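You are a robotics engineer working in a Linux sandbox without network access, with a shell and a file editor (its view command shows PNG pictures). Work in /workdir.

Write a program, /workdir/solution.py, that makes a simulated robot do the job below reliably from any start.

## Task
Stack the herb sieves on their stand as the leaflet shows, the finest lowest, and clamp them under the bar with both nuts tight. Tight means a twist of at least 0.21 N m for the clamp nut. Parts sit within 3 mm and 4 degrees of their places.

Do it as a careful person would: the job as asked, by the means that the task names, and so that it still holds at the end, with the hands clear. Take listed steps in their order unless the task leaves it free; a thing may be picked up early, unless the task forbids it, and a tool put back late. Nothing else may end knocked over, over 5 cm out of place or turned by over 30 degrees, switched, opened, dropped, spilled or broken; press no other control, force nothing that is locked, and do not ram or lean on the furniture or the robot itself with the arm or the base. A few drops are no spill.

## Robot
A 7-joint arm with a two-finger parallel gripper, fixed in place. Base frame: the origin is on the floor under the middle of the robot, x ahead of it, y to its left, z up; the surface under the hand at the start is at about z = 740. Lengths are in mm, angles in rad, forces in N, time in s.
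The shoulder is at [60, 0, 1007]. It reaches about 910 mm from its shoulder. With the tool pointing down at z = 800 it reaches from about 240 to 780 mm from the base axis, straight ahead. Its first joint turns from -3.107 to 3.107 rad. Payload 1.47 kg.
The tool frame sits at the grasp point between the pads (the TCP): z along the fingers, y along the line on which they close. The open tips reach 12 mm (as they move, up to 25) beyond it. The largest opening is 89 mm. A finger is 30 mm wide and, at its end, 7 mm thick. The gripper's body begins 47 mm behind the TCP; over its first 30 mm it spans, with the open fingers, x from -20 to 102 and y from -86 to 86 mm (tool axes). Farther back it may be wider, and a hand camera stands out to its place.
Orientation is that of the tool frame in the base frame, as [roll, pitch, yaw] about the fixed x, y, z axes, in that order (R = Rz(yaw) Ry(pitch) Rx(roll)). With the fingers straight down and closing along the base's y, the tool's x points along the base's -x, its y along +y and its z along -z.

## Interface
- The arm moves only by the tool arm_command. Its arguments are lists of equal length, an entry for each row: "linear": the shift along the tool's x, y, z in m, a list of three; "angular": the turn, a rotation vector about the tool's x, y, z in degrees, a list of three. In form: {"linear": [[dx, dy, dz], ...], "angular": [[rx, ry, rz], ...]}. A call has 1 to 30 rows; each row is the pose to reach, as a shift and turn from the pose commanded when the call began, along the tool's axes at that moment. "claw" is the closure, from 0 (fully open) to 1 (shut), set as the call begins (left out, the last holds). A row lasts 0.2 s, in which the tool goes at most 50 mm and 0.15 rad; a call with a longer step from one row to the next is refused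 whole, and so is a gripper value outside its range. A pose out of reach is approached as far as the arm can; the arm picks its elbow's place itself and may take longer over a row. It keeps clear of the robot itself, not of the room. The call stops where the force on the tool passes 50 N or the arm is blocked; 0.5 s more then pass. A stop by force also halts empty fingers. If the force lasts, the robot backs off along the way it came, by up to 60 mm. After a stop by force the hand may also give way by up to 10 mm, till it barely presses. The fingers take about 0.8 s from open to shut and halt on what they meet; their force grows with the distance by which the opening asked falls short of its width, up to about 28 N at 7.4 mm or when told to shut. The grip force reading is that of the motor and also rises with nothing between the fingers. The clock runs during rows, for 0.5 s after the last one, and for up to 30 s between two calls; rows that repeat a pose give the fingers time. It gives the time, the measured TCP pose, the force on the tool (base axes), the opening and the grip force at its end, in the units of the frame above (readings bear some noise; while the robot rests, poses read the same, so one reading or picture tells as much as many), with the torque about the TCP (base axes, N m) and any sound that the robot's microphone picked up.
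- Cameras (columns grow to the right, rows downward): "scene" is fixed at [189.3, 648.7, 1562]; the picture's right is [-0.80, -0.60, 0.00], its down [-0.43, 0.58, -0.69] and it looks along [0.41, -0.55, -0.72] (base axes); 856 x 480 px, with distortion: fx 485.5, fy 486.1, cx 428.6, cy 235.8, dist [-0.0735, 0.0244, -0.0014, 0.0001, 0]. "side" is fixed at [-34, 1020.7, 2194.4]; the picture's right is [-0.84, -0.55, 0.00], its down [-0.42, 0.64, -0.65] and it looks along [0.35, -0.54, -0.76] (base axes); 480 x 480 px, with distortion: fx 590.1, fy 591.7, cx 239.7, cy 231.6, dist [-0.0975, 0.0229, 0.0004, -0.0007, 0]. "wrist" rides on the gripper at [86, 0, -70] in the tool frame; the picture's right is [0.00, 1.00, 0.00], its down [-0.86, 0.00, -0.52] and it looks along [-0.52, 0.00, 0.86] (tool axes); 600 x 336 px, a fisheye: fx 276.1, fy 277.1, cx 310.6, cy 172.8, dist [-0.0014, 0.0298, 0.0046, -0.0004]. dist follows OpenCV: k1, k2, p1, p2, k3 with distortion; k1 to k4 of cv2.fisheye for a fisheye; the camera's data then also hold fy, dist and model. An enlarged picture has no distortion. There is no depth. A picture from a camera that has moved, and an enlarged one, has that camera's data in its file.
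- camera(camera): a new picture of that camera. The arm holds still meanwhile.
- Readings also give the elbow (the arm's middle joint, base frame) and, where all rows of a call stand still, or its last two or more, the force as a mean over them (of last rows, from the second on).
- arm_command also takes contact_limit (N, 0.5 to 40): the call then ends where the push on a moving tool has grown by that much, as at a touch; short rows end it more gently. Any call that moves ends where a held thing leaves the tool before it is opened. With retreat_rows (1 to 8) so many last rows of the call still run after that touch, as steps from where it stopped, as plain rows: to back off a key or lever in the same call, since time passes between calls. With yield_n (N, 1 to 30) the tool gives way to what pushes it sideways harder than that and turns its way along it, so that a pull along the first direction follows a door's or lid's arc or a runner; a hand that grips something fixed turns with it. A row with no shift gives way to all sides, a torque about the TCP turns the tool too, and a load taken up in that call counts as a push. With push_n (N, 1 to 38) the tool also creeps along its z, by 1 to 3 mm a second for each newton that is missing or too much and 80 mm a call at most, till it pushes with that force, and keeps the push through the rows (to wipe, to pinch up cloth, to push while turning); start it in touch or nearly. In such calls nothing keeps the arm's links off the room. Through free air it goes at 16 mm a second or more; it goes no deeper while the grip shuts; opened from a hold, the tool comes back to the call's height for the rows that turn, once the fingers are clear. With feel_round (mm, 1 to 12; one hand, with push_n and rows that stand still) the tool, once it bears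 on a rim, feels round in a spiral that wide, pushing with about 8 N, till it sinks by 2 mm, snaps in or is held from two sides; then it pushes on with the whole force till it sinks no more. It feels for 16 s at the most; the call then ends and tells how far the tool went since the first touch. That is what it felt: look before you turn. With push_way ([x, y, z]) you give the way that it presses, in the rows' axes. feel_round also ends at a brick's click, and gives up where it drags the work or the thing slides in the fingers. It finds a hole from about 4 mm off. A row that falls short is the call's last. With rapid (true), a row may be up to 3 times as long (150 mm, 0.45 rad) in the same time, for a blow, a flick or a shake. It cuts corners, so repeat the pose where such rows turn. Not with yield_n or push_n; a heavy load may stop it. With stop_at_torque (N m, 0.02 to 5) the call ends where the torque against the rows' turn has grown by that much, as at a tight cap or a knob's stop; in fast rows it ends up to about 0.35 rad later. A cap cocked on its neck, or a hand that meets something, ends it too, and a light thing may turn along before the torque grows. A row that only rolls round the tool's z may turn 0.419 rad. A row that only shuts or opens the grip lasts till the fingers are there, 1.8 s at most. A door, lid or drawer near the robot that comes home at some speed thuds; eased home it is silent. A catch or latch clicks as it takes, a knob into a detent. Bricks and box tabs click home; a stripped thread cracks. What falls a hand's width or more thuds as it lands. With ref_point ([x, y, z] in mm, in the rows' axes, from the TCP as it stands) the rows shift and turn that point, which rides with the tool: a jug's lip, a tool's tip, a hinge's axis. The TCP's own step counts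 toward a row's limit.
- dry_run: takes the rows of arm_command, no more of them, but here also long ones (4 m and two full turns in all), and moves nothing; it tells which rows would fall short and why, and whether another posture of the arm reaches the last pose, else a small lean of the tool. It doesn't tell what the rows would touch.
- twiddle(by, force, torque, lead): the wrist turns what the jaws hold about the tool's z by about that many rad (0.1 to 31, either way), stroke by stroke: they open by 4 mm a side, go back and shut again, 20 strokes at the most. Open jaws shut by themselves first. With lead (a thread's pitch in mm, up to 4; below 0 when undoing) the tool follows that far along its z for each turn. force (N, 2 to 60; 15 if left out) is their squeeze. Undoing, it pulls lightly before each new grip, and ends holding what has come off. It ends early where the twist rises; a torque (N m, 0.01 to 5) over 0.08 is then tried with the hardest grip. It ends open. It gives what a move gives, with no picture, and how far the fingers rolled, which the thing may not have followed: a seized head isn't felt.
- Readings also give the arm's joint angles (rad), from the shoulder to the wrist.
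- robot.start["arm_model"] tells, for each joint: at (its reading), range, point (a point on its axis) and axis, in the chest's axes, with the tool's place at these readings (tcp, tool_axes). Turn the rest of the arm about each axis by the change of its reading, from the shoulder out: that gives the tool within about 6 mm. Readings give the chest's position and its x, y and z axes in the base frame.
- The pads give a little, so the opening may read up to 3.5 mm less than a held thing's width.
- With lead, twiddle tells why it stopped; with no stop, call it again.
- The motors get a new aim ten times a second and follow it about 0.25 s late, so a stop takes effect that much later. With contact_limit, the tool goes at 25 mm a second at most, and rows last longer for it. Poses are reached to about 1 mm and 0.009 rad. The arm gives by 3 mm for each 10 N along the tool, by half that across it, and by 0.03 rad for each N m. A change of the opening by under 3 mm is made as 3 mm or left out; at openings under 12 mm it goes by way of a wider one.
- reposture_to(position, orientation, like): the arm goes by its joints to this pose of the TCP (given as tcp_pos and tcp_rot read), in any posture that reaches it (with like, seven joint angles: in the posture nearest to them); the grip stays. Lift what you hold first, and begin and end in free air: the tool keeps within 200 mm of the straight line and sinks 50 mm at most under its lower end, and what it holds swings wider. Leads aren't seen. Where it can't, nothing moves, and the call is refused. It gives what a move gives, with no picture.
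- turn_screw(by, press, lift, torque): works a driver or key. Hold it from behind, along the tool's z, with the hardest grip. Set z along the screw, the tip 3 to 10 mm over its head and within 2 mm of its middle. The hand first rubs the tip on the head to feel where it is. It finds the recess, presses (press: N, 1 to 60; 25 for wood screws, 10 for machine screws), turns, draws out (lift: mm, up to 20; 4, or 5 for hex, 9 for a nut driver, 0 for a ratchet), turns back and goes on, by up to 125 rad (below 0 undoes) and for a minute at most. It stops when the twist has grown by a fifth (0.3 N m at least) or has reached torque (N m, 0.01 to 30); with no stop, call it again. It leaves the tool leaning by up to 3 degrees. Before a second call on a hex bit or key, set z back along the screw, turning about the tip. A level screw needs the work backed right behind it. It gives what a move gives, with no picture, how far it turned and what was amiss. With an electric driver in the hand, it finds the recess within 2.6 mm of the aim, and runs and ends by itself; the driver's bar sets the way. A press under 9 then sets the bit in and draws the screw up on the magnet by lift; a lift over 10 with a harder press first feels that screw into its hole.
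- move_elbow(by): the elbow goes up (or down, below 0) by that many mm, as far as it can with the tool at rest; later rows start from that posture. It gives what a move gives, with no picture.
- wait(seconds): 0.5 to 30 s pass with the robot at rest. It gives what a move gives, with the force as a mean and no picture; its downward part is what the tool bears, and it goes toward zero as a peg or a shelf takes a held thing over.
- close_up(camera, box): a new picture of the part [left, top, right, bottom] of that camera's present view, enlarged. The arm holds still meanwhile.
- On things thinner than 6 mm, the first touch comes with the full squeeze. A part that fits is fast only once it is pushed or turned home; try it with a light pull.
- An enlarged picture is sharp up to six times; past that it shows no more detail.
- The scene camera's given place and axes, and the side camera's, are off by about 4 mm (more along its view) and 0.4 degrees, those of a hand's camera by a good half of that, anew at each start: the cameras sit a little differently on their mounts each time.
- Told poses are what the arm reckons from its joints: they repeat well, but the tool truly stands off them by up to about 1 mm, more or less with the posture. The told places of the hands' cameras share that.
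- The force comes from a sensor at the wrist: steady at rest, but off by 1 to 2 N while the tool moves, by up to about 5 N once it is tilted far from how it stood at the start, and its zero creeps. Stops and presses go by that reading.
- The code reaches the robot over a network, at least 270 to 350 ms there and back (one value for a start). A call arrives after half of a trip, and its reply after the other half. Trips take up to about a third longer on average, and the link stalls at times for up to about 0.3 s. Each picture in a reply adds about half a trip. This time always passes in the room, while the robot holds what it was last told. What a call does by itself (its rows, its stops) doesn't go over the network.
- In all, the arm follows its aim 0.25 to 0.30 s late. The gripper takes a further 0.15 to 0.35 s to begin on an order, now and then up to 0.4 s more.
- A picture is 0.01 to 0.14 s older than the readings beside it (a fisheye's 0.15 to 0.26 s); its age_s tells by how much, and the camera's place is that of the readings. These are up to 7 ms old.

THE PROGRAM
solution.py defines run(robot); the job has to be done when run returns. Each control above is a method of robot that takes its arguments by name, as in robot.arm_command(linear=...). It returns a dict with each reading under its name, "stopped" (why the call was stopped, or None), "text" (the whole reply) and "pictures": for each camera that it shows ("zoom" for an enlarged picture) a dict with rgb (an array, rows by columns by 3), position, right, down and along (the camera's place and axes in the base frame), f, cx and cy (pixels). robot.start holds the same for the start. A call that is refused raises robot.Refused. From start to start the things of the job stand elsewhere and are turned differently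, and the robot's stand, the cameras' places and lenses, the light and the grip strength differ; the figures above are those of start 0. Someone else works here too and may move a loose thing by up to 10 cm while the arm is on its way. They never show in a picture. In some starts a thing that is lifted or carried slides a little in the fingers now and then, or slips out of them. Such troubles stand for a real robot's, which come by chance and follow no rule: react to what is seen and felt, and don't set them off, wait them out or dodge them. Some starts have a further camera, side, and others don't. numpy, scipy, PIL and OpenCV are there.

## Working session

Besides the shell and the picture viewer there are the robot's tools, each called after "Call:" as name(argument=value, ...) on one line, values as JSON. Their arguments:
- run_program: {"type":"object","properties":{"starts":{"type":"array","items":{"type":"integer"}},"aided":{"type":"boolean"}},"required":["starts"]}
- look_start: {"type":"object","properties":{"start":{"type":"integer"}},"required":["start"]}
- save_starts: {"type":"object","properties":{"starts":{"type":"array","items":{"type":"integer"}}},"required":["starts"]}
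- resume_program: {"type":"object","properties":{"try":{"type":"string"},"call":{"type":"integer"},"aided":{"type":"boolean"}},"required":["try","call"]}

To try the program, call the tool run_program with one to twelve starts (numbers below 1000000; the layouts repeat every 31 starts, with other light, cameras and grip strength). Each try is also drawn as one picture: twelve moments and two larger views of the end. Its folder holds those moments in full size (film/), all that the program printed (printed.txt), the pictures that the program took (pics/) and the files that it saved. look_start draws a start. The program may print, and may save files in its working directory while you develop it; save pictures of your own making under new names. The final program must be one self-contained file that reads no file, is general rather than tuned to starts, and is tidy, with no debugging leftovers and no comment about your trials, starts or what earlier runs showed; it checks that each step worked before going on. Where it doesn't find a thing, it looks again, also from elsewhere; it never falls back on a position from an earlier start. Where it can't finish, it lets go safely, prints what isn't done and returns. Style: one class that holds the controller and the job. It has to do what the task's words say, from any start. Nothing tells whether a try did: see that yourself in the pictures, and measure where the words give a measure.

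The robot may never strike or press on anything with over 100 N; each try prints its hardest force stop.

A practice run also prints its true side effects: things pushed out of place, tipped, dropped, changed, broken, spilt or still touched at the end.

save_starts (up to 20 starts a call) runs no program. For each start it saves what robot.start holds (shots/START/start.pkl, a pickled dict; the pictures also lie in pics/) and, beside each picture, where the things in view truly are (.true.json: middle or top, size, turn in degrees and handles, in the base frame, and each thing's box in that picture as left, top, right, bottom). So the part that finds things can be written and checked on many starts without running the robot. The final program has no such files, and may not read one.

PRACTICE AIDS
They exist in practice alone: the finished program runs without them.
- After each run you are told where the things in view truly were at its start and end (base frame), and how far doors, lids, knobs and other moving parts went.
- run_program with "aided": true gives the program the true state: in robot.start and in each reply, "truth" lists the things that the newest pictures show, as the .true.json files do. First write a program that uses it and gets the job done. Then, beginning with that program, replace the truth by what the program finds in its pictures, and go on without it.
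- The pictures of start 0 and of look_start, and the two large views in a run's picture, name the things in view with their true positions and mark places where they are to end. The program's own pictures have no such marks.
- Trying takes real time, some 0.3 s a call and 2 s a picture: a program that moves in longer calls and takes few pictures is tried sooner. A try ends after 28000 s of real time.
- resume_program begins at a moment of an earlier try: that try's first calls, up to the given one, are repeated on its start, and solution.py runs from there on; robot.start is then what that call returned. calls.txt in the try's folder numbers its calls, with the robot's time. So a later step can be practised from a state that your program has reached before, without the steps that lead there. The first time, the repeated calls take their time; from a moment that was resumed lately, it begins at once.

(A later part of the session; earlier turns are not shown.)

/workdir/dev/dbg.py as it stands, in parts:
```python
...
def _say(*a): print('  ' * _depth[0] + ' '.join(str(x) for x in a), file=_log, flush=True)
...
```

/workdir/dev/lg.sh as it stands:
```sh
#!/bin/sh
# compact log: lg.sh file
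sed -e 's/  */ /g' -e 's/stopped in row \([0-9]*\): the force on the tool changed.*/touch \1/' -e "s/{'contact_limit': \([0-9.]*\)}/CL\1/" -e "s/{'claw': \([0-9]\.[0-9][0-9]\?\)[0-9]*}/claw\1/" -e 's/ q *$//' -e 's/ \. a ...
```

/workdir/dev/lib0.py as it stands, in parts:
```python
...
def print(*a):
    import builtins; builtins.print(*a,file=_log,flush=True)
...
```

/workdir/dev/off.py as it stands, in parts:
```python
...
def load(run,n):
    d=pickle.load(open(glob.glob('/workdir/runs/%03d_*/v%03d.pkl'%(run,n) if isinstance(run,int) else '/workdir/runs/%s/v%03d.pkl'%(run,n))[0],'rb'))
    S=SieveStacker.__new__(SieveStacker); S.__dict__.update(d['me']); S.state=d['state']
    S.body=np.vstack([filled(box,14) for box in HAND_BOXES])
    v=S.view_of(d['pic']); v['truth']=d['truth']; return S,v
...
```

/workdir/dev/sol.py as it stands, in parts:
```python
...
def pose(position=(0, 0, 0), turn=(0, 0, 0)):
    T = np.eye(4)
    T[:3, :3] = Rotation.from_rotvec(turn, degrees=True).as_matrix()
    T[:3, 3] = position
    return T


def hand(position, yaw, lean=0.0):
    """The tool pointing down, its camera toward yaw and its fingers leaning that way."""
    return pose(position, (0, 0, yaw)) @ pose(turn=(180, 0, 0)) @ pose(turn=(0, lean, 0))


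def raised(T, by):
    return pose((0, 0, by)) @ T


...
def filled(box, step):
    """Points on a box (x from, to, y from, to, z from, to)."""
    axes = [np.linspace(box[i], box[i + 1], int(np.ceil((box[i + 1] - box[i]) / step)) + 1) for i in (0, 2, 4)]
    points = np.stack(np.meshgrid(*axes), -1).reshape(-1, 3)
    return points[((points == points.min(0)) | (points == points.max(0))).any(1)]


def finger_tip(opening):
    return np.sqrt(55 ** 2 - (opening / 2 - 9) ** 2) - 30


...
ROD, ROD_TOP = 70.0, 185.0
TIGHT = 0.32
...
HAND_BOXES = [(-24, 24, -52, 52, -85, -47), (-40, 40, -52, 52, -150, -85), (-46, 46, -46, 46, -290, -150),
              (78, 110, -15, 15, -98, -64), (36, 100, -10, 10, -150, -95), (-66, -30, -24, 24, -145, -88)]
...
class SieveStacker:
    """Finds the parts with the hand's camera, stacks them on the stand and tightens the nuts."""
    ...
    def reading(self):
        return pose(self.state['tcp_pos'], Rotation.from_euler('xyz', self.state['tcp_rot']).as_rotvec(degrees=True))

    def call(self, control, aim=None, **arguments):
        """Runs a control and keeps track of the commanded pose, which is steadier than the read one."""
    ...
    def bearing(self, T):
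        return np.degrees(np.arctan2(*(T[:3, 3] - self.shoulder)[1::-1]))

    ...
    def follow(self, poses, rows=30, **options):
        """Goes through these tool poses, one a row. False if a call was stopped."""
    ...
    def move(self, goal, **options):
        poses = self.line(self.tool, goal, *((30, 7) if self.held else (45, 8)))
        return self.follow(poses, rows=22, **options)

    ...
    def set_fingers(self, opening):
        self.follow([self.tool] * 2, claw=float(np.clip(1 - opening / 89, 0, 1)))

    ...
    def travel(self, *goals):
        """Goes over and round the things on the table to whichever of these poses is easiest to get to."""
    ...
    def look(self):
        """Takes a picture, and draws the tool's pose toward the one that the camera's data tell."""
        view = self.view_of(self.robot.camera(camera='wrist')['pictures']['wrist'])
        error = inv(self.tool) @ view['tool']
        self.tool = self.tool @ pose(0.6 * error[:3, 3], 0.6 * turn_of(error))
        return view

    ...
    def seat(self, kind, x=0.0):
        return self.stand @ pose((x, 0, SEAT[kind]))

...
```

```bash
cd /workdir; dev/lg.sh runs/012_start5/log.txt | awk '/> start_nut/{f=1} f' | cut -c1-330 | tail -95
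```

```text
 . twidd {'by': 12.566370614359172, 'lead': 1.25, 'torque': 0.32} <569.7 94.8 943.7 y10.2 s1.0> rd [0. 0. 0.] F [-0.1, -0.1, 0.0] T [0.01, 0.01, 0.0] op 44.4
 {'stopped': None, 'time': 438.8, 'mean force': [0.0, 0.15, 0.16], 'finger_force': 0.1, 'fingers rolled': 12.566, 'strokes': 6}
 . 1 <568.7 94.1 973.7 y10.5 s0.0> rd [ 0.3 0.6 -0.7] F [0.2, 0.0, 0.2] T [0.0, 0.04, -0.01] op 44.4
< screw None 
> start_nut (-70.00) t=440
 . 2 <568.7 94.1 1033.7 y10.5 s0.0> rd [-0.4 0.3 -0.2] F [0.1, -0.1, 0.0] T [0.02, 0.04, 0.0] op 44.4
 . repos <607.0 220.8 1060.0 y22.0 s31.0> rd [0.1 0.5 0.1] F [0.2, 1.3, -0.6] T [-0.17, 0.03, -0.1] op 44.4 q [0.2, 0.0, 0.2, 2.0, -0.0, 0.6, 0.0] 
 * look 52 e [-0.4 -1.1 0. ] 0.17 
 < detect (nut) <502.0 73.1 740.0 y17.4 s0.0><788.0 -81.0 740.0 y90.0 s0.0>nut<697.2 257.0 740.0 y0.0 s0.0>
 < plan_grip (<697.2 257.0 768.7 y22.0 s0.0> True) 
 > pick ((nut <697.2 257.0 740.0 y0.0 s0.0>) <697.2 257.0 768.7 y22.0 s0.0>) t=443
 . 2 claw0.41 <606.7 220.1 1060.0 y21.9 s30.9> rd [ 0.4 0.9 -0. ] F [0.0, 1.1, -0.5] T [-0.17, 0.01, -0.09] op 51.6
 > travel (<697.2 257.0 814.7 y22.0 s0.0>) t=445
 . 6 <697.2 257.0 814.7 y22.0 s0.0> rd [0.6 0.6 1.6] F [0.0, 0.1, 0.0] T [-0.02, 0.01, 0.01] op 51.6
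 * look 53 e [ 0.3 -0.5 1.7] 0.25 nut(698, 259, 740) t0
 ~ fit 38 <697.6 257.7 740.0 y0.0 s0.0> d [0.4 0.7 0. ] [0. 0. 0.] q 0.93
 . 1 <697.6 257.7 814.7 y22.0 s0.0> rd [ 0.9 1.3 -0.6] F [0.0, 0.2, 0.1] T [-0.03, 0.01, 0.0] op 51.6
 . 10 CL5 <697.6 257.7 768.7 y22.0 s0.0> rd [ 0.3 0.9 -0.9] F [0.0, 0.1, 0.2] T [-0.01, 0.01, 0.01] op 51.6
 * look 54 e [ 0.1 -0.3 -1.3] 0.24 nut(698, 259, 740) t0
 ~ fit 38 <697.8 257.6 740.0 y0.0 s0.0> d [ 0.2 -0.1 0. ] [0. 0. 0.] q 0.94
 . 1 <697.8 257.6 768.7 y22.0 s0.0> rd [-0.1 1. -0.1] F [0.0, 0.3, 0.2] T [-0.05, 0.02, 0.0] op 51.6
 . 2 claw1.0 <697.8 257.6 768.7 y22.0 s0.0> rd [-0.2 0.9 -0.2] F [-0.2, 0.4, 0.3] T [-0.06, 0.0, -0.01] op 30.0
 . 2 <697.8 257.6 816.7 y22.0 s0.0> rd [0.6 1. 0.3] F [0.3, 0.1, -0.1] T [-0.01, 0.05, 0.0] op 30.0
 < pick True [ 0. 0. 28.7] [ 0. -0. -0.]
 > lower (-70.00) t=458
 > travel (<435.1 52.3 975.7 y155.9 s0.0>) t=458
 . 6 <697.8 257.6 975.7 y22.0 s0.0> rd [-1. 1.2 -0.9] F [-0.1, 0.2, -0.4] T [-0.03, 0.01, 0.0] op 30.0
 . 20 <435.1 52.3 975.7 y155.9 s0.0> rd [0.8 0.9 0.3] F [0.1, 0.3, -0.4] T [-0.04, 0.03, 0.0] op 30.0
 . 1 <435.1 52.3 975.7 y155.9 s0.0> rd [1.1 1. 0.3] F [0.3, 0.2, -0.4] T [-0.03, 0.06, 0.0] op 30.0
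 * look 55 e [ 0.9 -0. 0.5] 0.31 stand(503, 74, 740) t0 catch pan(503, 74, 759) t0 blue(503, 74, 785) t0 green(503, 74, 811) t0 yellow(503, 74, 837) t0 red(502, 74, 863) t0 lid(502, 74, 890) t0 bar(503, 74, 900) t0 nut(436, 53, 947) t0
 ~ fit 38 <436.9 51.7 947.0 y156.2 s0.9> d [-1.1 0.1 -0.5] [-0.1 0.8 -0. ] q 0.94
 < see_held True [-1.1 -0.1 29.2] [-0.1 0.8 -0. ]
 ~ fit 327 <501.9 72.7 740.0 y17.6 s0.0> d [-0.1 -0.3 -0. ] [ 0. -0. 0.2] q 0.76
 < see_stand True 
 . 1 <434.6 52.0 958.2 y156.2 s0.8> rd [0.6 1. 0.8] F [0.1, 0.3, -0.7] T [-0.05, 0.01, -0.01] op 30.0
 . 7 CL5 <434.6 52.0 951.4 y156.2 s0.8> rd [1.4 0.5 0. ] F [0.1, 0.1, 0.2] T [0.01, 0.02, 0.0] op 30.0 q STOP touch 6
 < lower True 
 . 13 <435.8 51.6 950.9 y0.2 s0.8> rd [ 0.1 0.7 -0.1] F [-2.5, 0.2, 1.1] T [-0.02, 0.04, 0.02] op 30.0
 . 12 <434.6 51.3 950.4 y-143.8 s0.8> rd [ 1.4 1.1 -0.1] F [-0.3, 0.5, 0.3] T [0.0, 0.06, 0.01] op 30.0
 . 6 CL4 <434.6 51.3 950.3 y-143.8 s0.8> rd [ 1.4 1.1 -0. ] F [-0.1, -0.1, -1.0] T [0.01, 0.03, -0.02] op 30.0 q STOP touch 4
 . 2 claw0.52 <434.6 51.3 950.3 y-143.8 s0.8> rd [1.4 1.1 0.1] F [0.1, 0.3, 0.2] T [-0.03, 0.01, 0.01] op 43.2
 . 1 <434.6 51.3 990.3 y-143.8 s0.8> rd [0. 0.8 0.1] F [0.3, 0.1, 0.3] T [-0.02, 0.06, 0.0] op 43.2
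< start_nut None 
> screw (-70.00 6) t=481
 . 2 claw0.50 <434.6 51.3 990.3 y-143.8 s0.8> rd [0.2 1. 0.1] F [0.0, 0.2, 0.2] T [-0.04, 0.03, -0.01] op 43.2
 > travel (<435.2 51.6 978.6 y7.8 s0.0>) t=482
 . 20 <435.2 51.6 978.6 y7.8 s0.0> rd [0.9 0.8 0. ] F [0.1, 0.2, 0.0] T [-0.03, 0.03, 0.0] op 43.2
 * look 56 e [ 0.9 -0.3 -0. ] 0.30 stand(503, 74, 740) t0 catch pan(503, 74, 759) t0 blue(503, 74, 785) t0 green(503, 74, 811) t0 yellow(503, 74, 837) t0 red(502, 74, 863) t0 lid(502, 74, 890) t0 bar(503, 74, 900) t0 nut(436, 53, 921) t0
 . 1 <435.2 51.6 948.6 y7.8 s0.0> rd [-0.1 1.4 0.4] F [0.1, 0.1, -0.1] T [-0.02, 0.03, 0.0] op 43.2
 . twidd {'by': 12.566370614359172, 'lead': 1.25, 'torque': 0.32} <436.3 52.3 947.3 y-172.1 s0.6> rd [0. 0. 0.] F [0.0, 0.2, 0.0] T [-0.03, 0.01, 0.0] op 45.2
 {'stopped': None, 'time': 533.1, 'mean force': [-0.02, 0.11, 0.02], 'finger_force': 0.0, 'fingers rolled': 12.566, 'strokes': 5}
 * look 57 e [-0.2 -1.2 0.1] 0.05 stand(503, 74, 740) t0 catch pan(503, 74, 759) t0 blue(503, 74, 785) t0 green(503, 74, 811) t0 yellow(503, 74, 837) t0 red(502, 74, 863) t0 lid(502, 74, 890) t0 bar(503, 74, 900) t0 nut(436, 53, 919) t0
 . 22 <435.2 51.6 947.3 y0.0 s0.0> rd [ 0.2 0.5 -0.1] F [0.1, 0.1, 0.1] T [-0.02, 0.03, 0.01] op 45.2
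 . 1 <435.2 51.6 947.3 y7.8 s0.0> rd [0.1 0.8 0.1] F [-0.1, 0.0, -0.3] T [-0.01, -0.01, 0.01] op 45.2
 . twidd {'by': 12.566370614359172, 'lead': 1.25, 'torque': 0.32} <436.1 52.3 945.1 y-172.5 s0.6> rd [0. 0. 0.] F [0.2, 0.1, 0.0] T [-0.01, 0.04, 0.01] op 45.2
 {'stopped': None, 'time': 584.3, 'mean force': [0.05, 0.03, -0.09], 'finger_force': 0.0, 'fingers rolled': 12.566, 'strokes': 5}
 * look 58 e [-0.3 -1.2 0.1] 0.04 stand(503, 74, 740) t0 catch pan(503, 74, 759) t0 blue(503, 74, 785) t0 green(503, 74, 811) t0 yellow(503, 74, 837) t0 red(502, 74, 863) t0 lid(502, 74, 890) t0 bar(503, 74, 900) t0 nut(436, 53, 916) t0
 . 22 <435.8 51.3 945.7 y129.0 s0.5> rd [0. 0. 0.] F [0.1, 0.0, -0.1] T [0.01, 0.03, 0.01] op 45.2
Traceback (most recent call last):
 File "solution.py", line 867, in run
 try: _run(robot)
 ~~~~^^^^^^^
 File "solution.py", line 796, in run
 SieveStacker(robot).run()
 ~~~~~~~~~~~~~~~~~~~~~~~^^
 File "solution.py", line 789, in run
 self.screw(-ROD, 6)
 ~~~~~~~~~~^^^^^^^^^
 File "solution.py", line 816, in g
 try: r = f(self, *a, **k)
 ~^^^^^^^^^^^^^^^
 File "solution.py", line 773, in screw
 self.move(tool)
 ~~~~~~~~~^^^^^^
 File "solution.py", line 229, in move
 return self.follow(poses, rows=22, **options)
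 ~~~~~~~~~~~^^^^^^^^^^^^^^^^^^^^^^^^^^^
 File "solution.py", line 212, in follow
 if not self.call('arm_command', batch[-1], linear=[(T[:3, 3] / 1000).tolist() for T in steps],
 ~~~~~~~~~^^^^^^^^^^^^^^^^^^^^^^^^^^^^^^^^^^^^^^^^^^^^^^^^^^^^^^^^^^^^^^^^^^^^^^^^^^^^^^
 File "solution.py", line 829, in _c
 r = _call(self, control, aim, **k); s = self.state
 File "solution.py", line 189, in call
 self.state = getattr(self.robot, control)(**arguments)
 ~~~~~~~~~~~~~~~~~~~~~~~~~~~~^^^^^^^^^^^^^
Refused: row 1 steps farther than a row can; nothing moved

cpu 16.208860286
```

```bash
cd /workdir; python3 -c "
import pickle
d=pickle.load(open('shots/0/start.pkl','rb'))
m=d['arm_model']
print(m.keys())
for k in ('at','range'): print(k,m[k])
for n in (56,57,58):
    d=pickle.load(open('runs/012_start5/v%03d.pkl'%n,'rb')); print(n,d['state']['joint angles'],d['state']['tcp_rot']); 
print(d['state']['text'])
"; dev/lg.sh runs/012_start5/log.txt | awk '/> start_nut/{f=1} f' | cut -c1-330 | head -48 | tail -24
```

```text
dict_keys(['at', 'range', 'point', 'axis', 'slides', 'tcp', 'tool_axes'])
at [-0.79255, -0.26162, 0.34872, 1.96978, 0.08954, 1.41843, 2.67297]
range [[-3.05433, 3.05433], [-2.02458, 2.05949], [-3.05433, 3.05433], [-0.05236, 3.15905], [-3.05433, 3.05433], [-1.65806, 3.10669], [-3.05433, 3.05433]]
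56 [-0.213, -0.328, 0.319, 2.323, 0.108, 1.131, -0.096] [3.138, -0.002, 0.143]
57 [-0.656, -0.38, 0.726, 2.381, 0.297, 1.07, 2.892] [3.131, 0.002, -3.004]
58 [-0.661, -0.374, 0.733, 2.379, 0.293, 1.068, 2.902] [3.131, -0.004, -3.011]
time: 584.3
tcp_pos: [436.1, 52.3, 945.1]
tcp_rot: [3.131, -0.004, -3.011]
force: [0.2, 0.1, 0.0]
mean force: [0.05, 0.03, -0.09]
torque: [-0.01, 0.04, 0.01]
opening: 45.2
finger_force: 0.0
joint angles: [-0.661, -0.374, 0.733, 2.379, 0.293, 1.068, 2.902]
elbow: [26.2, 71.1, 1293.8]
chest position: [-0.1, -0.1, 1007.0]
chest axes: [[1.0, 0.0, 0.0], [0.0, 1.0, 0.0], [0.0, 0.0, 1.0]]
fingers rolled: 12.566
strokes: 5
 . 1 <568.7 93.3 975.7 y158.4 s0.0> rd [-0.1 1.2 -0.1] F [-0.1, 0.2, -0.2] T [-0.03, 0.01, 0.0] op 30.0
 * look 49 e [-0.3 0.1 0. ] 0.02 stand(503, 74, 740) t0 catch pan(503, 74, 759) t0 blue(503, 74, 785) t0 green(503, 74, 811) t0 yellow(503, 74, 837) t0 red(503, 74, 863) t0 lid(502, 73, 890) t0 bar(504, 73, 900) t0 nut(568, 95, 947) t0
 ~ fit 38 <569.4 93.1 946.5 y158.4 s1.2> d [-1. 0. -0.6] [-0.1 1.1 -0. ] q 0.88
 < see_held True [-1. -0. 29.3] [-0.1 1.1 -0. ]
 ~ fit 327 <502.0 73.1 740.0 y17.4 s0.0> d [0.2 0.9 0. ] [ 0. -0. -0.1] q 0.53
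 < see_stand True 
 . 1 <568.3 94.3 958.3 y158.3 s1.1> rd [0.3 1.4 0.5] F [0.1, 0.3, -0.5] T [-0.05, 0.03, 0.01] op 30.0
 . 7 CL5 <568.3 94.3 950.8 y158.3 s1.1> rd [1. 0.5 0. ] F [0.1, 0.1, 0.4] T [-0.01, 0.01, -0.01] op 29.6 q STOP touch 6
 < lower True 
 . 13 <569.1 94.1 950.3 y2.3 s1.2> rd [-0. 0.8 -0.2] F [-1.6, -2.0, 0.5] T [-0.08, -0.03, 0.03] op 29.6
 . 12 <568.3 93.9 949.8 y-141.7 s1.1> rd [ 0.9 1. -0.2] F [-0.8, 0.0, 0.4] T [-0.03, 0.0, 0.04] op 29.6
 . 6 CL4 <568.3 93.9 949.6 y-141.7 s1.1> rd [ 0.9 1. -0. ] F [-0.4, 0.1, -0.6] T [-0.04, 0.0, 0.01] op 29.6 q STOP touch 4
 . 2 claw0.52 <568.3 93.9 949.6 y-141.7 s1.1> rd [ 0.9 1. -0. ] F [0.1, 0.2, 0.0] T [-0.03, 0.04, 0.01] op 42.8
 . 1 <568.3 93.9 989.6 y-141.7 s1.1> rd [0.9 1.4 0.4] F [0.0, 0.4, 0.3] T [-0.06, 0.01, 0.0] op 42.8
< start_nut None 
> screw (70.00 2) t=325
 . 2 claw0.50 <568.3 93.9 989.6 y-141.7 s1.1> rd [0.9 1.2 0.2] F [-0.2, 0.3, 0.0] T [-0.04, -0.01, 0.01] op 42.8
 > travel (<568.7 94.1 977.8 y10.5 s0.0>) t=326
 . 20 <568.7 94.1 977.8 y10.5 s0.0> rd [ 1.3 1.5 -0.1] F [-0.2, 0.5, 0.1] T [-0.07, -0.03, 0.0] op 42.8
 * look 50 e [ 1.2 0.7 -0.3] 0.28 stand(503, 74, 740) t0 catch pan(503, 74, 759) t0 blue(503, 74, 785) t0 green(503, 74, 811) t0 yellow(503, 74, 837) t0 red(502, 74, 863) t0 lid(502, 74, 890) t0 bar(503, 74, 900) t0 nut(569, 95, 921) t0
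 . 1 <568.7 94.1 947.8 y10.5 s0.0> rd [-0.1 0.7 1. ] F [0.0, 0.4, 0.0] T [-0.06, 0.01, 0.01] op 42.8
 . twidd {'by': 12.566370614359172, 'lead': 1.25, 'torque': 0.32} <569.2 95.0 946.4 y10.1 s0.2> rd [0. 0. 0.] F [0.0, 0.3, 0.1] T [-0.04, 0.0, 0.01] op 44.4
 {'stopped': None, 'time': 383.9, 'mean force': [0.04, 0.17, 0.06], 'finger_force': 0.0, 'fingers rolled': 12.566, 'strokes': 6}
 * look 51 e [ 0.1 -1. -0.1] 0.05 stand(503, 74, 740) t0 catch pan(503, 74, 759) t0 blue(503, 74, 785) t0 green(503, 74, 811) t0 yellow(503, 74, 837) t0 red(502, 74, 863) t0 lid(502, 74, 890) t0 bar(503, 74, 900) t0 nut(569, 95, 919) t0
```

```bash
cd /workdir; dev/lg.sh runs/012_start9/log.txt | awk '/> start_nut/{f++} f>1' | cut -c1-250 | grep -v -e 'claw' | awk '/> lower/{p=1} /> set_down/{p=0; print} p' | head -90
```

```text
 > lower (-70.00) t=529
 > travel (<508.4 -19.9 975.6 y145.5 s0.1>) t=529
 . 6 <575.5 224.7 975.6 y23.5 s0.0> rd [-1.8 -0.7 0.6] F [0.5, -0.2, -1.3] T [0.02, 0.09, 0.0] op 29.4
 . 18 <508.4 -19.9 975.6 y145.5 s0.1> rd [-0.8 0.1 0.2] F [0.4, 0.1, -1.0] T [-0.01, 0.07, 0.0] op 29.4
 . 1 <508.4 -19.9 975.6 y145.5 s0.1> rd [-0.7 0.1 0.2] F [0.2, -0.1, -1.0] T [0.02, 0.03, 0.0] op 29.4
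 * look 60 e [0.3 0.6 0.2] 0.15 stand(567, 17, 740) t0 catch pan(568, 17, 759) t0 blue(567, 17, 785) t0 green(567, 17, 811) t0 yellow(567, 17, 837) t0 red(568, 17, 863) t0 lid(568, 16, 890) t0 bar(568, 16, 900) t0 nut(507, -20, 946) t1
 ~ fit 38 <509.0 -19.8 946.1 y145.4 s0.7> d [-0.4 0.2 -1. ] [0.1 0.3 0. ] q 0.92
 < see_held True [-0.4 -0.2 29.7] [0.1 0.3 0. ]
 ~ fit 327 <569.4 17.7 740.0 y30.5 s0.1> d [1.3 0.5 0. ] [-0. -0. -0.8] q 0.31
 < see_stand False 
 < lower False 
 > set_down () t=537
 > lower (-70.00) t=572
 > travel (<508.4 -19.9 975.6 y145.5 s0.1>) t=572
 . 6 <447.3 -99.9 975.6 y-14.5 s0.0> rd [-1.2 -0.5 -0.5] F [0.8, -0.5, -0.6] T [0.06, 0.12, 0.0] op 29.4
 . 22 <505.8 -23.4 975.6 y138.5 s0.1> rd [-0.5 -0.4 -0.4] F [0.2, -0.4, -0.5] T [0.05, 0.02, -0.01] op 29.4
 . 1 <508.4 -19.9 975.6 y145.5 s0.1> rd [-0.1 -0.4 -1.1] F [-0.1, -0.2, -0.7] T [0.03, -0.01, 0.01] op 29.4
 . 1 <508.4 -19.9 975.6 y145.5 s0.1> rd [-0.2 -0.3 -1. ] F [0.1, -0.3, -0.9] T [0.03, 0.02, 0.0] op 29.4
 * look 64 e [ 0.6 0.4 -0.9] 0.25 stand(567, 17, 740) t0 catch pan(568, 17, 759) t0 blue(567, 17, 785) t0 green(567, 17, 811) t0 yellow(567, 17, 837) t0 red(568, 17, 863) t0 lid(568, 16, 890) t0 bar(568, 16, 900) t0 nut(508, -20, 946) t1
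 ~ fit 38 <509.8 -20.3 945.1 y145.3 s0.5> d [-1. 0.2 -0.9] [ 0.1 0.6 -0. ] q 0.87
 < see_held True [-1. -0.2 29.6] [ 0.1 0.6 -0. ]
 ~ fit 327 <569.0 17.6 740.0 y30.5 s0.1> d [0.9 0.6 0. ] [-0. -0. -0.8] q 0.31
 < see_stand False 
 < lower False 
 > set_down () t=581
 > lower (-70.00) t=616
 > travel (<508.4 -19.9 975.6 y145.5 s0.1>) t=616
 . 6 <445.3 -99.6 975.6 y-14.5 s0.0> rd [-1.5 -0.6 -1.2] F [0.8, -0.2, -1.0] T [0.01, 0.11, 0.0] op 29.4
 . 22 <505.7 -23.4 975.6 y138.5 s0.1> rd [-1.2 -0. -1. ] F [0.6, 0.0, -1.0] T [0.0, 0.09, 0.0] op 29.4
 . 1 <508.4 -19.9 975.6 y145.5 s0.1> rd [-0.7 -0.9 -1.5] F [0.7, -0.2, -0.7] T [0.03, 0.1, 0.0] op 29.4
 . 1 <508.4 -19.9 975.6 y145.5 s0.1> rd [-0.8 -1. -1.4] F [0.6, -0.2, -0.6] T [0.02, 0.09, 0.0] op 29.4
 * look 68 e [ 0.2 -0.3 -1.3] 0.29 stand(567, 17, 740) t0 catch pan(568, 17, 759) t0 blue(567, 17, 785) t0 green(567, 17, 811) t0 yellow(567, 17, 837) t0 red(568, 17, 863) t0 lid(568, 16, 890) t0 bar(568, 16, 900) t0 nut(507, -20, 945) t1
 ~ fit 38 <508.1 -20.2 945.6 y145.2 s0.0> d [0.5 0.3 0. ] [-0.2 -0.1 0. ] q 0.89
 < see_held True [ 0.5 -0.3 28.7] [-0.2 -0.1 0. ]
 ~ fit 327 <569.4 17.6 740.0 y30.4 s0.1> d [1.2 0.4 0. ] [-0. -0. -0.8] q 0.30
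 < see_stand False 
 < lower False 
 > set_down () t=625
 > lower (-70.00) t=659
 > travel (<508.4 -19.9 975.6 y145.5 s0.1>) t=659
 . 6 <446.9 -99.9 975.6 y-14.4 s0.0> rd [-1.3 0. -1. ] F [0.9, 0.1, -0.8] T [-0.02, 0.14, 0.0] op 30.1
 . 22 <505.7 -23.4 975.6 y138.5 s0.1> rd [-0.5 0.9 -1. ] F [0.6, -0.1, -0.9] T [0.0, 0.1, 0.0] op 30.1
 . 1 <508.4 -19.9 975.6 y145.5 s0.1> rd [-1.4 0.6 -0.4] F [0.7, -0.2, -0.5] T [0.03, 0.11, 0.0] op 30.1
 . 1 <508.4 -19.9 975.6 y145.5 s0.1> rd [-1.4 0.6 -0.5] F [0.5, -0.4, -0.6] T [0.05, 0.07, 0.0] op 30.1
 * look 72 e [-0.3 1. -0.5] 0.19 stand(567, 17, 740) t0 catch pan(568, 17, 759) t0 blue(567, 17, 785) t0 green(567, 17, 811) t0 yellow(567, 17, 837) t0 red(568, 17, 863) t0 lid(568, 16, 890) t0 bar(568, 16, 900) t0 nut(507, -19, 946) t0
 ~ fit 38 <508.8 -19.5 945.6 y145.5 s1.3> d [-0.8 0.2 -0.8] [-0.1 0.9 -0. ] q 0.85
 < see_held True [-0.8 -0.2 29.5] [-0.1 0.9 -0. ]
 ~ fit 327 <569.7 17.5 740.0 y30.3 s0.1> d [1.4 0.2 0. ] [-0. -0. -0.9] q 0.29
 < see_stand False 
 < lower False 
 > set_down () t=669
```

View /workdir/runs/012_start9/o060.jpg

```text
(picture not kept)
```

View /workdir/runs/012_start5/o057.jpg

```text
The path /workdir/runs/012_start5/o057.jpg does not exist. Please provide a valid path.
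```

```bash
cd /workdir; for s in 5 9; do grep -e 'fit 327' -e '> stack' -e '> start_nut' -e '< calibrate' runs/012_start$s/log.txt | sed 's/  */ /g' | cut -c1-120; done
```

```text
 ~ fit 327 <501.8 69.6 741.9 y17.4 s0.0> d [-2.4 -4.2 1.9] [ 0. 0. -0.1] q 0.94
 ~ fit 327 <505.1 71.1 741.8 y17.4 s0.0> d [ 1.2 -3.7 1.8] [ 0. 0. -0.1] q 0.90
 ~ fit 327 <503.8 75.3 742.4 y17.4 s0.0> d [1.2 0.6 2.4] [ 0. 0. -0.1] q 0.91
 ~ fit 327 <499.4 73.6 741.8 y17.4 s0.0> d [-3.4 0.3 1.8] [ 0. 0. -0.1] q 0.95
< calibrate True fix [-0. 1.1 3.2] [-0.08, 0.13, 0.0] stand <502.5 72.4 740.0 y17.5 s0.0>
> stack (pan) t=34
 ~ fit 327 <502.3 72.3 740.0 y17.6 s0.0> d [-0.2 0. 0. ] [0. 0. 0.1] q 0.89
 ~ fit 327 <502.5 72.3 740.0 y17.5 s0.0> d [ 0.2 -0.1 0. ] [ 0. -0. -0.] q 0.93
> stack (blue) t=67
 ~ fit 327 <502.5 72.9 740.0 y17.4 s0.0> d [0.2 0.6 0. ] [-0. 0. -0.1] q 0.87
 ~ fit 327 <501.9 72.6 740.0 y17.6 s0.0> d [-0.6 -0.2 -0. ] [-0. -0. 0.2] q 0.93
> stack (green) t=96
 ~ fit 327 <502.4 72.3 740.0 y17.4 s0.0> d [ 0.3 -0.4 0. ] [-0. 0. -0.2] q 0.89
 ~ fit 327 <502.1 72.1 740.0 y17.5 s0.0> d [-0.3 -0.1 0. ] [ 0. -0. 0.2] q 0.95
> stack (yellow) t=129
 ~ fit 327 <502.6 72.2 740.0 y17.6 s0.0> d [ 0.5 -0. 0. ] [0. 0. 0.1] q 0.95
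 ~ fit 327 <502.1 72.2 740.0 y17.6 s0.0> d [-0.5 0.1 0. ] [ 0. -0. 0.1] q 0.95
> stack (red) t=160
 ~ fit 327 <502.4 72.4 740.0 y17.6 s0.0> d [0.4 0.1 0. ] [ 0. -0. -0.1] q 0.94
 ~ fit 327 <502.1 72.3 740.0 y17.6 s0.0> d [-0.3 -0. 0. ] [ 0. -0. 0.] q 0.97
> stack (lid) t=191
 ~ fit 327 <503.0 72.4 740.0 y17.6 s0.0> d [ 0.8 -0.2 0. ] [ 0. -0. -0.] q 0.94
 ~ fit 327 <502.6 72.1 740.0 y17.7 s0.0> d [-0.5 -0.1 -0. ] [0. 0. 0.1] q 0.87
> stack (bar) t=249
 ~ fit 327 <502.7 72.2 740.0 y17.5 s0.0> d [0.2 0. 0. ] [-0. -0. -0.2] q 0.67
 ~ fit 327 <502.1 72.2 740.0 y17.5 s0.0> d [-0.6 0.2 0. ] [ 0. -0. -0.1] q 0.76
> start_nut (70.00) t=283
 ~ fit 327 <502.0 73.1 740.0 y17.4 s0.0> d [0.2 0.9 0. ] [ 0. -0. -0.1] q 0.53
> start_nut (-70.00) t=440
 ~ fit 327 <501.9 72.7 740.0 y17.6 s0.0> d [-0.1 -0.3 -0. ] [ 0. -0. 0.2] q 0.76
 ~ fit 327 <570.4 18.1 738.9 y30.7 s0.0> d [ 2. -2.6 -1.1] [ 0. 0. -0.] q 0.92
 ~ fit 327 <567.8 19.2 738.1 y30.7 s0.0> d [ 0.3 -0.3 -1.9] [ 0. 0. -0.] q 0.82
 ~ fit 327 <566.6 16.8 738.3 y30.6 s0.0> d [-1.9 -1.7 -1.7] [ 0. 0. -0.1] q 0.89
 ~ fit 327 <568.9 15.6 738.6 y30.6 s0.0> d [-0.5 -3.9 -1.4] [ 0. 0. -0.1] q 0.87
< calibrate True fix [-0.7 0.3 -2. ] [0.15, 0.27, 0.07] stand <568.5 17.5 740.0 y30.6 s0.1>
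> stack (pan) t=37
 ~ fit 327 <568.6 17.1 740.0 y30.7 s0.1> d [-0.1 -0.4 0. ] [-0. 0. 0.] q 0.84
 ~ fit 327 <568.0 17.3 740.0 y30.6 s0.1> d [-0.3 0.5 0. ] [-0. -0. -0.1] q 0.83
> stack (blue) t=77
 ~ fit 327 <568.7 17.4 740.0 y30.9 s0.1> d [ 0.6 -0.2 0. ] [-0. -0. 0.3] q 0.90
 ~ fit 327 <568.4 17.2 740.0 y30.7 s0.1> d [-0.3 -0.1 0. ] [-0. -0. -0.1] q 0.94
> stack (green) t=113
 ~ fit 327 <568.6 17.5 740.0 y30.8 s0.1> d [0.2 0.2 0. ] [0. 0. 0.1] q 0.90
 ~ fit 327 <568.5 17.6 740.0 y30.7 s0.1> d [-0. 0.1 0. ] [-0. 0. -0.1] q 0.95
> stack (yellow) t=149
 ~ fit 327 <568.5 17.5 740.0 y30.7 s0.1> d [-0. -0.1 0. ] [ 0. -0. 0.] q 0.93
 ~ fit 327 <568.3 17.2 740.0 y30.8 s0.1> d [-0.3 -0.1 0. ] [0. 0. 0.1] q 0.94
> stack (red) t=182
 ~ fit 327 <568.6 17.6 740.0 y30.8 s0.1> d [0.4 0.2 0. ] [-0. 0. -0.1] q 0.91
 ~ fit 327 <568.2 17.4 740.0 y30.7 s0.1> d [-0.4 0. 0. ] [-0. 0. -0.] q 0.97
> stack (lid) t=246
 ~ fit 327 <568.7 17.1 740.0 y31.1 s0.1> d [ 0.3 -0.5 0. ] [ 0. -0. 0.3] q 0.90
 ~ fit 327 <568.4 17.4 740.0 y31.0 s0.1> d [-0.1 0.4 0. ] [-0. -0. -0.1] q 0.88
> stack (bar) t=322
 ~ fit 327 <569.0 17.4 740.0 y31.0 s0.1> d [ 0.5 -0.3 0. ] [-0. 0. 0.1] q 0.89
 ~ fit 327 <568.6 17.4 740.0 y31.0 s0.1> d [-0.4 0.2 0. ] [-0. -0. -0.] q 0.88
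> start_nut (70.00) t=360
 ~ fit 327 <568.5 16.6 740.0 y31.3 s0.1> d [-0.4 -0.7 0. ] [-0. -0. 0.2] q 0.48
> start_nut (-70.00) t=512
 ~ fit 327 <569.4 17.7 740.0 y30.5 s0.1> d [1.3 0.5 0. ] [-0. -0. -0.8] q 0.31
 ~ fit 327 <569.0 17.6 740.0 y30.5 s0.1> d [0.9 0.6 0. ] [-0. -0. -0.8] q 0.31
 ~ fit 327 <569.4 17.6 740.0 y30.4 s0.1> d [1.2 0.4 0. ] [-0. -0. -0.8] q 0.30
 ~ fit 327 <569.7 17.5 740.0 y30.3 s0.1> d [1.4 0.2 0. ] [-0. -0. -0.9] q 0.29
```

```bash
cd /workdir; tail -8 runs/012_start5/calls.txt | cut -c1-200
cat dev/sol.py dev/dbg.py > solution.py; cat >> solution.py <<'EOF'

def _restore(robot, path):
    d = _pickle.load(open(path, 'rb'))
    S = SieveStacker.__new__(SieveStacker); S.__dict__.update(d['me']); S.robot = robot; S.state = robot.start if 'tcp_pos' in robot.start else d['state']
    S.body = np.vstack([filled(box, 14) for box in HAND_BOXES]); S.tool = S.reading()
    return S
def spin(S, angle, step=22, **k):
    n = int(abs(angle) / step) + 1
    T = S.tool
    return S.follow([T @ pose(turn=(0, 0, angle * i / n)) for i in range(1, n + 1)], rows=int(170 / step), **k)
def _run(robot):
    S = _restore(robot, '/workdir/runs/012_start5/v058.pkl')
    for x in (-ROD, ROD, -ROD, ROD):
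        axis = S.seat('nut', x)
        tool = hand((*axis[:2, 3], 914.5 + 4.5 + finger_tip(29.6)), S.bearing(axis))
        for i in range(4):
            spin(S, -np.degrees(S.state['joint angles'][6]))
            if i == 0: S.travel(raised(tool, 30))
            S.move(tool)
            S.call('twiddle', by=4 * np.pi, lead=1.25, torque=TIGHT)
            _say(S.state['text'])
            S.look()
            if S.state['fingers rolled'] < 12: break
        spin(S, -np.degrees(S.state['joint angles'][6]))
        S.move(raised(tool, 30))
    # independent measure
    S.move(tool); S.set_fingers(0); S.call('wait', seconds=1)
    for i in range(8):
        spin(S, 2, 2); S.call('wait', seconds=0.5)
        if abs(S.state['torque'][2]) > 0.4: break
    S.set_fingers(44); S.move(raised(S.tool, 30)); S.look()
EOF
```

```text
243 488.5 s arm_command
244 533.1 s twiddle
245 533.4 s camera
246 538.8 s arm_command
247 539.9 s arm_command
248 584.3 s twiddle
249 584.6 s camera
250 588.1 s arm_command
```

Call:
resume_program(try="012_start5", call=248, aided=true)

```text
start 5: the program ran to its end; ended at 764 s after 52 calls; force stops 0; side effects: none; picture: runs/013_start5/film.png
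truly, at the start (base frame, mm): sieve stand middle [503.0, 74.0, 832.0], turned -162.0 degrees; catch pan middle [398.0, -257.0, 756.0], turned -143.0 degrees; blue sieve middle [496.0, 274.0, 756.0], turned 162.0 degrees; green sieve middle [567.0, -158.0, 756.0], turned -172.0 degrees; yellow sieve middle [711.0, -158.0, 756.0], turned -88.0 degrees; red sieve middle [544.0, -360.0, 756.0], turned -88.0 degrees; sieve lid middle [804.0, 244.0, 756.0], turned 76.0 degrees; clamp bar middle [695.0, 61.0, 747.0], turned -120.0 degrees; clamp nut middle [698.0, 259.0, 748.0], turned 143.0 degrees; clamp nut middle [597.0, 328.0, 748.0], turned 59.0 degrees
truly, at the end (base frame, mm): sieve stand middle [503.0, 74.0, 832.0], turned -162.0 degrees; catch pan middle [503.0, 74.0, 775.0], turned -90.0 degrees; blue sieve middle [503.0, 74.0, 801.0], turned 147.0 degrees; green sieve middle [503.0, 74.0, 827.0], turned -138.0 degrees; yellow sieve middle [503.0, 74.0, 853.0], turned -41.0 degrees; red sieve middle [502.0, 74.0, 879.0], turned -34.0 degrees; sieve lid middle [502.0, 73.0, 906.0], turned 75.0 degrees; clamp bar middle [503.0, 74.0, 907.0], turned -162.0 degrees; clamp nut middle [436.0, 53.0, 922.0], turned 153.0 degrees; clamp nut middle [569.0, 95.0, 923.0], turned -177.0 degrees; leaflet middle [877.0, -77.0, 873.0], turned -89.0 degrees
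```

```bash
cd /workdir; dev/lg.sh runs/013_start5/log.txt | grep -v -e '^tcp_' -e '^chest' -e '^elbow' -e '^force' -e '^mean' -e '^opening' -e '^finger_f' -e '^time' -e '^torque' -e '^joint' -e '^fingers rol' -e '^strokes' | sed 's/stand(.*bar/bar/' | cut -c1-300
```

```text
. arm_c 7 <436.0 52.2 945.2 y-27.0 s0.6> rd [ 0.3 -0.6 -1.2] F [-0.2, 0.0, 0.1] T [0.0, -0.01, 0.0] op 45.2
. arm_c 1 <436.0 52.2 945.2 y-6.2 s0.6> rd [ 0.1 0.1 -0.7] F [0.0, 0.0, -0.1] T [0.01, 0.02, 0.01] op 45.2
> travel (<435.2 51.6 973.7 y7.8 s0.0>) t=588
 . 1 <436.0 52.2 973.7 y-6.2 s0.6> rd [ 0.1 -0.3 -0.2] F [0.2, -0.1, -0.1] T [0.02, 0.03, 0.0] op 45.2
 . 2 <435.2 51.6 973.7 y7.8 s0.0> rd [ 0.5 -0. -0.2] F [0.0, 0.0, 0.1] T [0.01, 0.01, 0.01] op 45.2
. arm_c 1 <435.2 51.6 943.7 y7.8 s0.0> rd [-0.3 0.1 -0.6] F [0.0, -0.3, -0.1] T [0.04, 0.01, 0.01] op 45.2
. twidd {'by': 12.566370614359172, 'lead': 1.25, 'torque': 0.32} <436.3 52.8 941.1 y-132.8 s0.4> rd [0. 0. 0.] F [0.1, 0.0, 0.0] T [0.0, 0.02, 0.02] op 45.2 q STOP the twist at the wrist rose to the torque asked for 
 {'stopped': 'the twist at the wrist rose to the torque asked for', 'time': 632.3, 'mean force': [0.12, 0.03, 0.02], 'finger_force': 0.0, 'fingers rolled': 8.884, 'strokes': 5}
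stopped: the twist at the wrist rose to the torque asked for
* look 1 e [-0.4 -1. 0.1] 0.03 bar(502, 74, 899) t1 nut(436, 53, 914) t0
. arm_c 6 <436.1 52.2 941.1 y-7.4 s0.4> rd [ 0.4 0.8 -0.3] F [-0.2, 0.0, -0.2] T [0.0, -0.01, 0.0] op 45.2
. arm_c 2 <435.2 51.6 973.7 y7.8 s0.0> rd [-0.2 0.2 0.4] F [-0.1, -0.2, 0.0] T [0.03, 0.01, 0.0] op 45.2
. arm_c 1 <435.2 51.6 973.7 y0.1 s0.0> rd [-0.1 0.8 0. ] F [0.1, -0.1, -0.1] T [0.02, 0.03, 0.01] op 45.2
> travel (<568.6 94.0 973.7 y10.5 s0.0>) t=637
 . 4 <568.6 94.0 973.7 y10.5 s0.0> rd [ 0. 0.8 -0.2] F [0.0, -0.1, -0.2] T [0.01, 0.01, 0.0] op 45.2
. arm_c 1 <568.6 94.0 943.7 y10.5 s0.0> rd [0.4 0.7 0.5] F [0.3, 0.1, -0.2] T [-0.02, 0.06, 0.02] op 45.2
. twidd {'by': 12.566370614359172, 'lead': 1.25, 'torque': 0.32} <569.5 94.8 943.3 y9.8 s0.1> rd [0. 0. 0.] F [0.2, -0.1, 0.1] T [0.02, 0.05, 0.01] op 44.4 q STOP the twist at the wrist rose to the torque asked for 
 {'stopped': 'the twist at the wrist rose to the torque asked for', 'time': 690.7, 'mean force': [0.14, -0.04, -0.11], 'finger_force': 0.1, 'fingers rolled': 5.794, 'strokes': 7}
stopped: the twist at the wrist rose to the torque asked for
* look 2 e [-0.1 -1. 0.1] 0.02 bar(503, 74, 899) t0 nut(569, 95, 915) t0
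. arm_c 1 <569.4 94.2 943.4 y13.2 s0.1> rd [0.1 0.6 0. ] F [0.2, -0.1, 0.0] T [0.02, 0.04, 0.02] op 44.4
. arm_c 1 <568.6 94.0 973.7 y10.5 s0.0> rd [-0.2 0.8 -0.7] F [0.1, 0.2, -0.2] T [-0.04, 0.04, 0.0] op 44.4
. arm_c 1 <568.6 94.0 973.7 y12.8 s0.0> rd [-0.3 0.6 0.2] F [0.2, 0.0, -0.1] T [0.0, 0.05, 0.0] op 44.4
> travel (<435.2 51.6 973.7 y7.8 s0.0>) t=694
 . 4 <435.2 51.6 973.7 y7.8 s0.0> rd [-0.1 1.4 -0.4] F [0.0, -0.1, -0.1] T [0.0, 0.01, 0.01] op 44.4
. arm_c 1 <435.2 51.6 943.7 y7.8 s0.0> rd [-0.3 1.2 -0.1] F [-0.1, 0.1, -0.3] T [-0.02, 0.02, 0.01] op 44.4
. twidd {'by': 12.566370614359172, 'lead': 1.25, 'torque': 0.32} <435.1 52.7 943.4 y-12.6 s0.0> rd [0. 0. 0.] F [0.0, 0.0, 0.2] T [-0.01, 0.02, 0.01] op 45.2 q STOP the twist at the wrist rose to the torque asked for 
 {'stopped': 'the twist at the wrist rose to the torque asked for', 'time': 711.0, 'mean force': [0.12, 0.05, 0.07], 'finger_force': 0.1, 'fingers rolled': 0.349, 'strokes': 2}
stopped: the twist at the wrist rose to the torque asked for
* look 3 e [-0.1 -1. 0.1] 0.08 bar(503, 74, 899) t0 nut(436, 53, 914) t0
. arm_c 1 <435.0 52.1 943.4 y3.4 s0.0> rd [-0.1 1. 0.1] F [-0.1, 0.2, 0.0] T [-0.03, 0.0, 0.01] op 45.6
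. arm_c 1 <435.2 51.6 973.7 y7.8 s0.0> rd [-0.5 0.4 0.2] F [-0.1, 0.1, 0.1] T [-0.02, 0.0, 0.03] op 45.6
. arm_c 1 <435.2 51.6 973.7 y3.8 s0.0> rd [-0.4 1.3 0.1] F [0.1, 0.2, 0.0] T [-0.04, 0.03, 0.01] op 45.2
> travel (<568.6 94.0 973.7 y10.5 s0.0>) t=715
 . 4 <568.6 94.0 973.7 y10.5 s0.0> rd [-0.5 -0. 0.2] F [-0.2, -0.2, -0.1] T [0.02, 0.01, 0.02] op 45.6
. arm_c 1 <568.6 94.0 943.7 y10.5 s0.0> rd [ 0.5 0.8 -0.8] F [0.1, -0.1, 0.2] T [0.01, 0.04, 0.02] op 45.2
. twidd {'by': 12.566370614359172, 'lead': 1.25, 'torque': 0.32} <569.5 94.8 943.8 y-11.6 s0.1> rd [0. 0. 0.] F [0.1, -0.1, 0.1] T [0.01, 0.03, 0.01] op 44.4 q STOP the twist at the wrist rose to the torque asked for 
 {'stopped': 'the twist at the wrist rose to the torque asked for', 'time': 733.0, 'mean force': [0.09, -0.14, 0.1], 'finger_force': 0.2, 'fingers rolled': 0.314, 'strokes': 2}
stopped: the twist at the wrist rose to the torque asked for
* look 4 e [-0.2 -0.9 0.1] 0.10 bar(503, 74, 899) t0 nut(569, 95, 915) t0
. arm_c 2 <569.4 94.3 943.9 y12.7 s0.1> rd [0.1 0.4 0. ] F [0.0, -0.2, -0.1] T [0.02, 0.02, 0.01] op 44.4
. arm_c 1 <568.6 94.0 973.7 y10.5 s0.0> rd [-0.3 0.7 -0.1] F [0.1, 0.0, -0.2] T [0.0, 0.04, 0.02] op 44.4
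. arm_c 1 <568.6 94.0 943.7 y10.5 s0.0> rd [-0.2 0.5 0.2] F [0.0, -0.3, 0.1] T [0.04, 0.01, 0.01] op 44.4
. arm_c 2 claw1.0 <568.6 94.0 943.7 y10.5 s0.0> rd [-0.3 0.5 0.2] F [-0.1, -0.3, 0.4] T [0.1, 0.01, -0.02] op 29.6
. wait {'seconds': 1} <568.3 94.5 943.9 y10.7 s0.1> rd [0. 0. 0.] F [0.2, -0.9, 0.1] T [-0.05, 0.02, 0.0] op 29.6
. arm_c 2 <568.3 94.5 943.9 y8.7 s0.1> rd [ 0. 0. -0.1] F [0.3, -0.7, 0.3] T [0.12, 0.05, 0.25] op 30.0
. wait {'seconds': 0.5} <568.3 94.5 943.8 y8.8 s0.1> rd [0. 0. 0.] F [0.1, -0.7, 0.1] T [0.15, 0.03, 0.07] op 30.0
. arm_c 2 <568.3 94.5 943.8 y6.8 s0.1> rd [0. 0. 0.] F [0.2, -0.6, -0.1] T [0.12, 0.04, 0.25] op 30.0
. wait {'seconds': 0.5} <568.3 94.5 943.8 y6.8 s0.1> rd [0. 0. 0.] F [-0.2, 0.2, -0.1] T [-0.09, -0.01, 0.26] op 30.0
. arm_c 2 <568.3 94.5 943.8 y4.8 s0.1> rd [0.1 0. 0. ] F [0.0, -0.4, 0.1] T [0.08, 0.0, 0.23] op 30.0
. wait {'seconds': 0.5} <568.3 94.5 943.8 y4.8 s0.1> rd [0. 0. 0.] F [0.0, 0.0, -0.1] T [-0.05, 0.01, 0.26] op 30.0
. arm_c 2 <568.3 94.5 943.8 y2.8 s0.1> rd [0.1 0.1 0. ] F [0.2, -0.5, 0.1] T [0.06, 0.02, 0.25] op 30.0
. wait {'seconds': 0.5} <568.4 94.5 943.7 y2.7 s0.2> rd [0. 0. 0.] F [0.1, -0.3, 0.1] T [0.21, 0.06, 0.09] op 30.0
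. arm_c 2 <568.4 94.5 943.7 y0.7 s0.2> rd [0. 0.1 0. ] F [0.3, -0.4, 0.1] T [0.05, 0.05, 0.23] op 30.0
. wait {'seconds': 0.5} <568.4 94.6 943.7 y0.8 s0.2> rd [0. 0. 0.] F [0.1, -0.8, -0.1] T [0.22, 0.05, 0.02] op 30.0
. arm_c 2 <568.4 94.6 943.7 y-1.2 s0.2> rd [0. 0. 0.] F [0.3, -0.5, 0.2] T [0.02, 0.04, 0.22] op 30.0
. wait {'seconds': 0.5} <568.4 94.6 943.7 y-1.5 s0.2> rd [0. 0. 0.] F [-0.1, 0.2, 0.0] T [-0.09, 0.01, 0.19] op 30.0
. arm_c 2 <568.4 94.6 943.7 y-3.5 s0.2> rd [0. 0.1 0. ] F [-0.2, -0.4, 0.3] T [0.05, 0.02, 0.17] op 29.6
. wait {'seconds': 0.5} <568.4 94.7 943.7 y-3.4 s0.3> rd [0. 0. 0.] F [-0.1, -0.6, 0.4] T [-0.04, 0.02, 0.08] op 29.6
. arm_c 2 <568.4 94.7 943.7 y-5.4 s0.3> rd [-0.1 0. 0. ] F [0.3, -0.4, 0.1] T [0.04, 0.06, 0.17] op 29.6
. wait {'seconds': 0.5} <568.3 94.7 943.6 y-5.4 s0.1> rd [0. 0. 0.] F [0.5, 0.0, 0.0] T [0.16, 0.09, 0.09] op 29.6
. arm_c 2 claw0.50 <568.3 94.7 943.6 y-5.4 s0.1> rd [0. 0. 0.1] F [0.3, -0.3, 0.2] T [0.03, 0.06, 0.03] op 43.6
. arm_c 1 <568.3 94.7 973.6 y-5.4 s0.1> rd [ 0.3 -0.2 0.2] F [0.1, -0.4, 0.0] T [0.04, 0.04, 0.02] op 43.6
* look 5 e [ 0.3 -1.4 0.4] 0.04 bar(503, 74, 899) t0 nut(569, 95, 915) t0
cpu 0.555829578
```

```bash
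cd /workdir; python3 -c "
import pickle
for n in range(1,6):
    d=pickle.load(open('runs/013_start5/v%03d.pkl'%n,'rb'))
    print(n,[(t['centre'],t.get('turn'), t.get('foot_top_z')) for t in d['truth'] if 'nut' in t['name']])
print([t for t in d['truth'] if 'nut' in t['name']][0])
print([t for t in d['truth'] if 'stand' in t['name']][0])
d=pickle.load(open('runs/012_start5/v058.pkl','rb'))
print([(t['centre'],t.get('turn'), t.get('foot_top_z')) for t in d['truth'] if 'nut' in t['name']])
"; cat runs/013_start5/printed.txt | tail -5; ls runs/013_start5
```

```text
1 [([436.0, 53.0, 922.0], None, [914.0, 930.0]), ([569.0, 95.0, 924.0], None, [916.0, 932.0])]
2 [([436.0, 53.0, 922.0], None, [914.0, 931.0]), ([569.0, 95.0, 923.0], None, [915.0, 931.0])]
3 [([436.0, 53.0, 922.0], None, [914.0, 931.0]), ([569.0, 95.0, 923.0], None, [915.0, 931.0])]
4 [([436.0, 53.0, 922.0], None, [914.0, 931.0]), ([569.0, 95.0, 923.0], None, [915.0, 931.0])]
5 [([436.0, 53.0, 922.0], None, [914.0, 931.0]), ([569.0, 95.0, 923.0], None, [915.0, 931.0])]
{'name': 'clamp nut', 'centre': [436.0, 53.0, 922.0], 'size': [30.0, 30.0, 16.0], 'yaw': 153.0, 'tilt': 0, 'foot_top_z': [914.0, 931.0]}
{'name': 'sieve stand', 'centre': [503.0, 74.0, 832.0], 'size': [184.0, 124.0, 185.0], 'yaw': -162.0, 'tilt': 0, 'foot_top_z': [740.0, 925.0]}
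[([436.0, 53.0, 924.0], None, [916.0, 932.0]), ([569.0, 95.0, 924.0], None, [916.0, 932.0])]
calls.txt
film
film.png
log.txt
pics
printed.txt
solution.py
v001.pkl
v002.pkl
v003.pkl
v004.pkl
v005.pkl
```

```bash
cd /workdir; python3 -c "
import pickle
for n in range(1,6):
    d=pickle.load(open('runs/013_start5/v%03d.pkl'%n,'rb'))
    print(n,[(t['yaw']) for t in d['truth'] if 'nut' in t['name']])
for n in range(49,59):
  d=pickle.load(open('runs/012_start5/v%03d.pkl'%n,'rb'))
  print(n,[(t['centre'][0],t['yaw']) for t in d['truth'] if 'nut' in t['name']])
"
```

```text
1 [153.0, -119.0]
2 [153.0, -155.0]
3 [153.0, -155.0]
4 [153.0, -176.0]
5 [153.0, -177.0]
49 [(698.0, 143.0), (568.0, -174.0)]
50 [(698.0, 143.0), (569.0, -118.0)]
51 [(698.0, 143.0), (569.0, -119.0)]
52 [(698.0, 143.0), (569.0, -119.0)]
53 [(698.0, 143.0), (569.0, -119.0)]
54 [(698.0, 143.0), (569.0, -119.0)]
55 [(436.0, -83.0), (569.0, -119.0)]
56 [(436.0, -23.0), (569.0, -119.0)]
57 [(436.0, -23.0), (569.0, -119.0)]
58 [(436.0, -23.0), (569.0, -119.0)]
```

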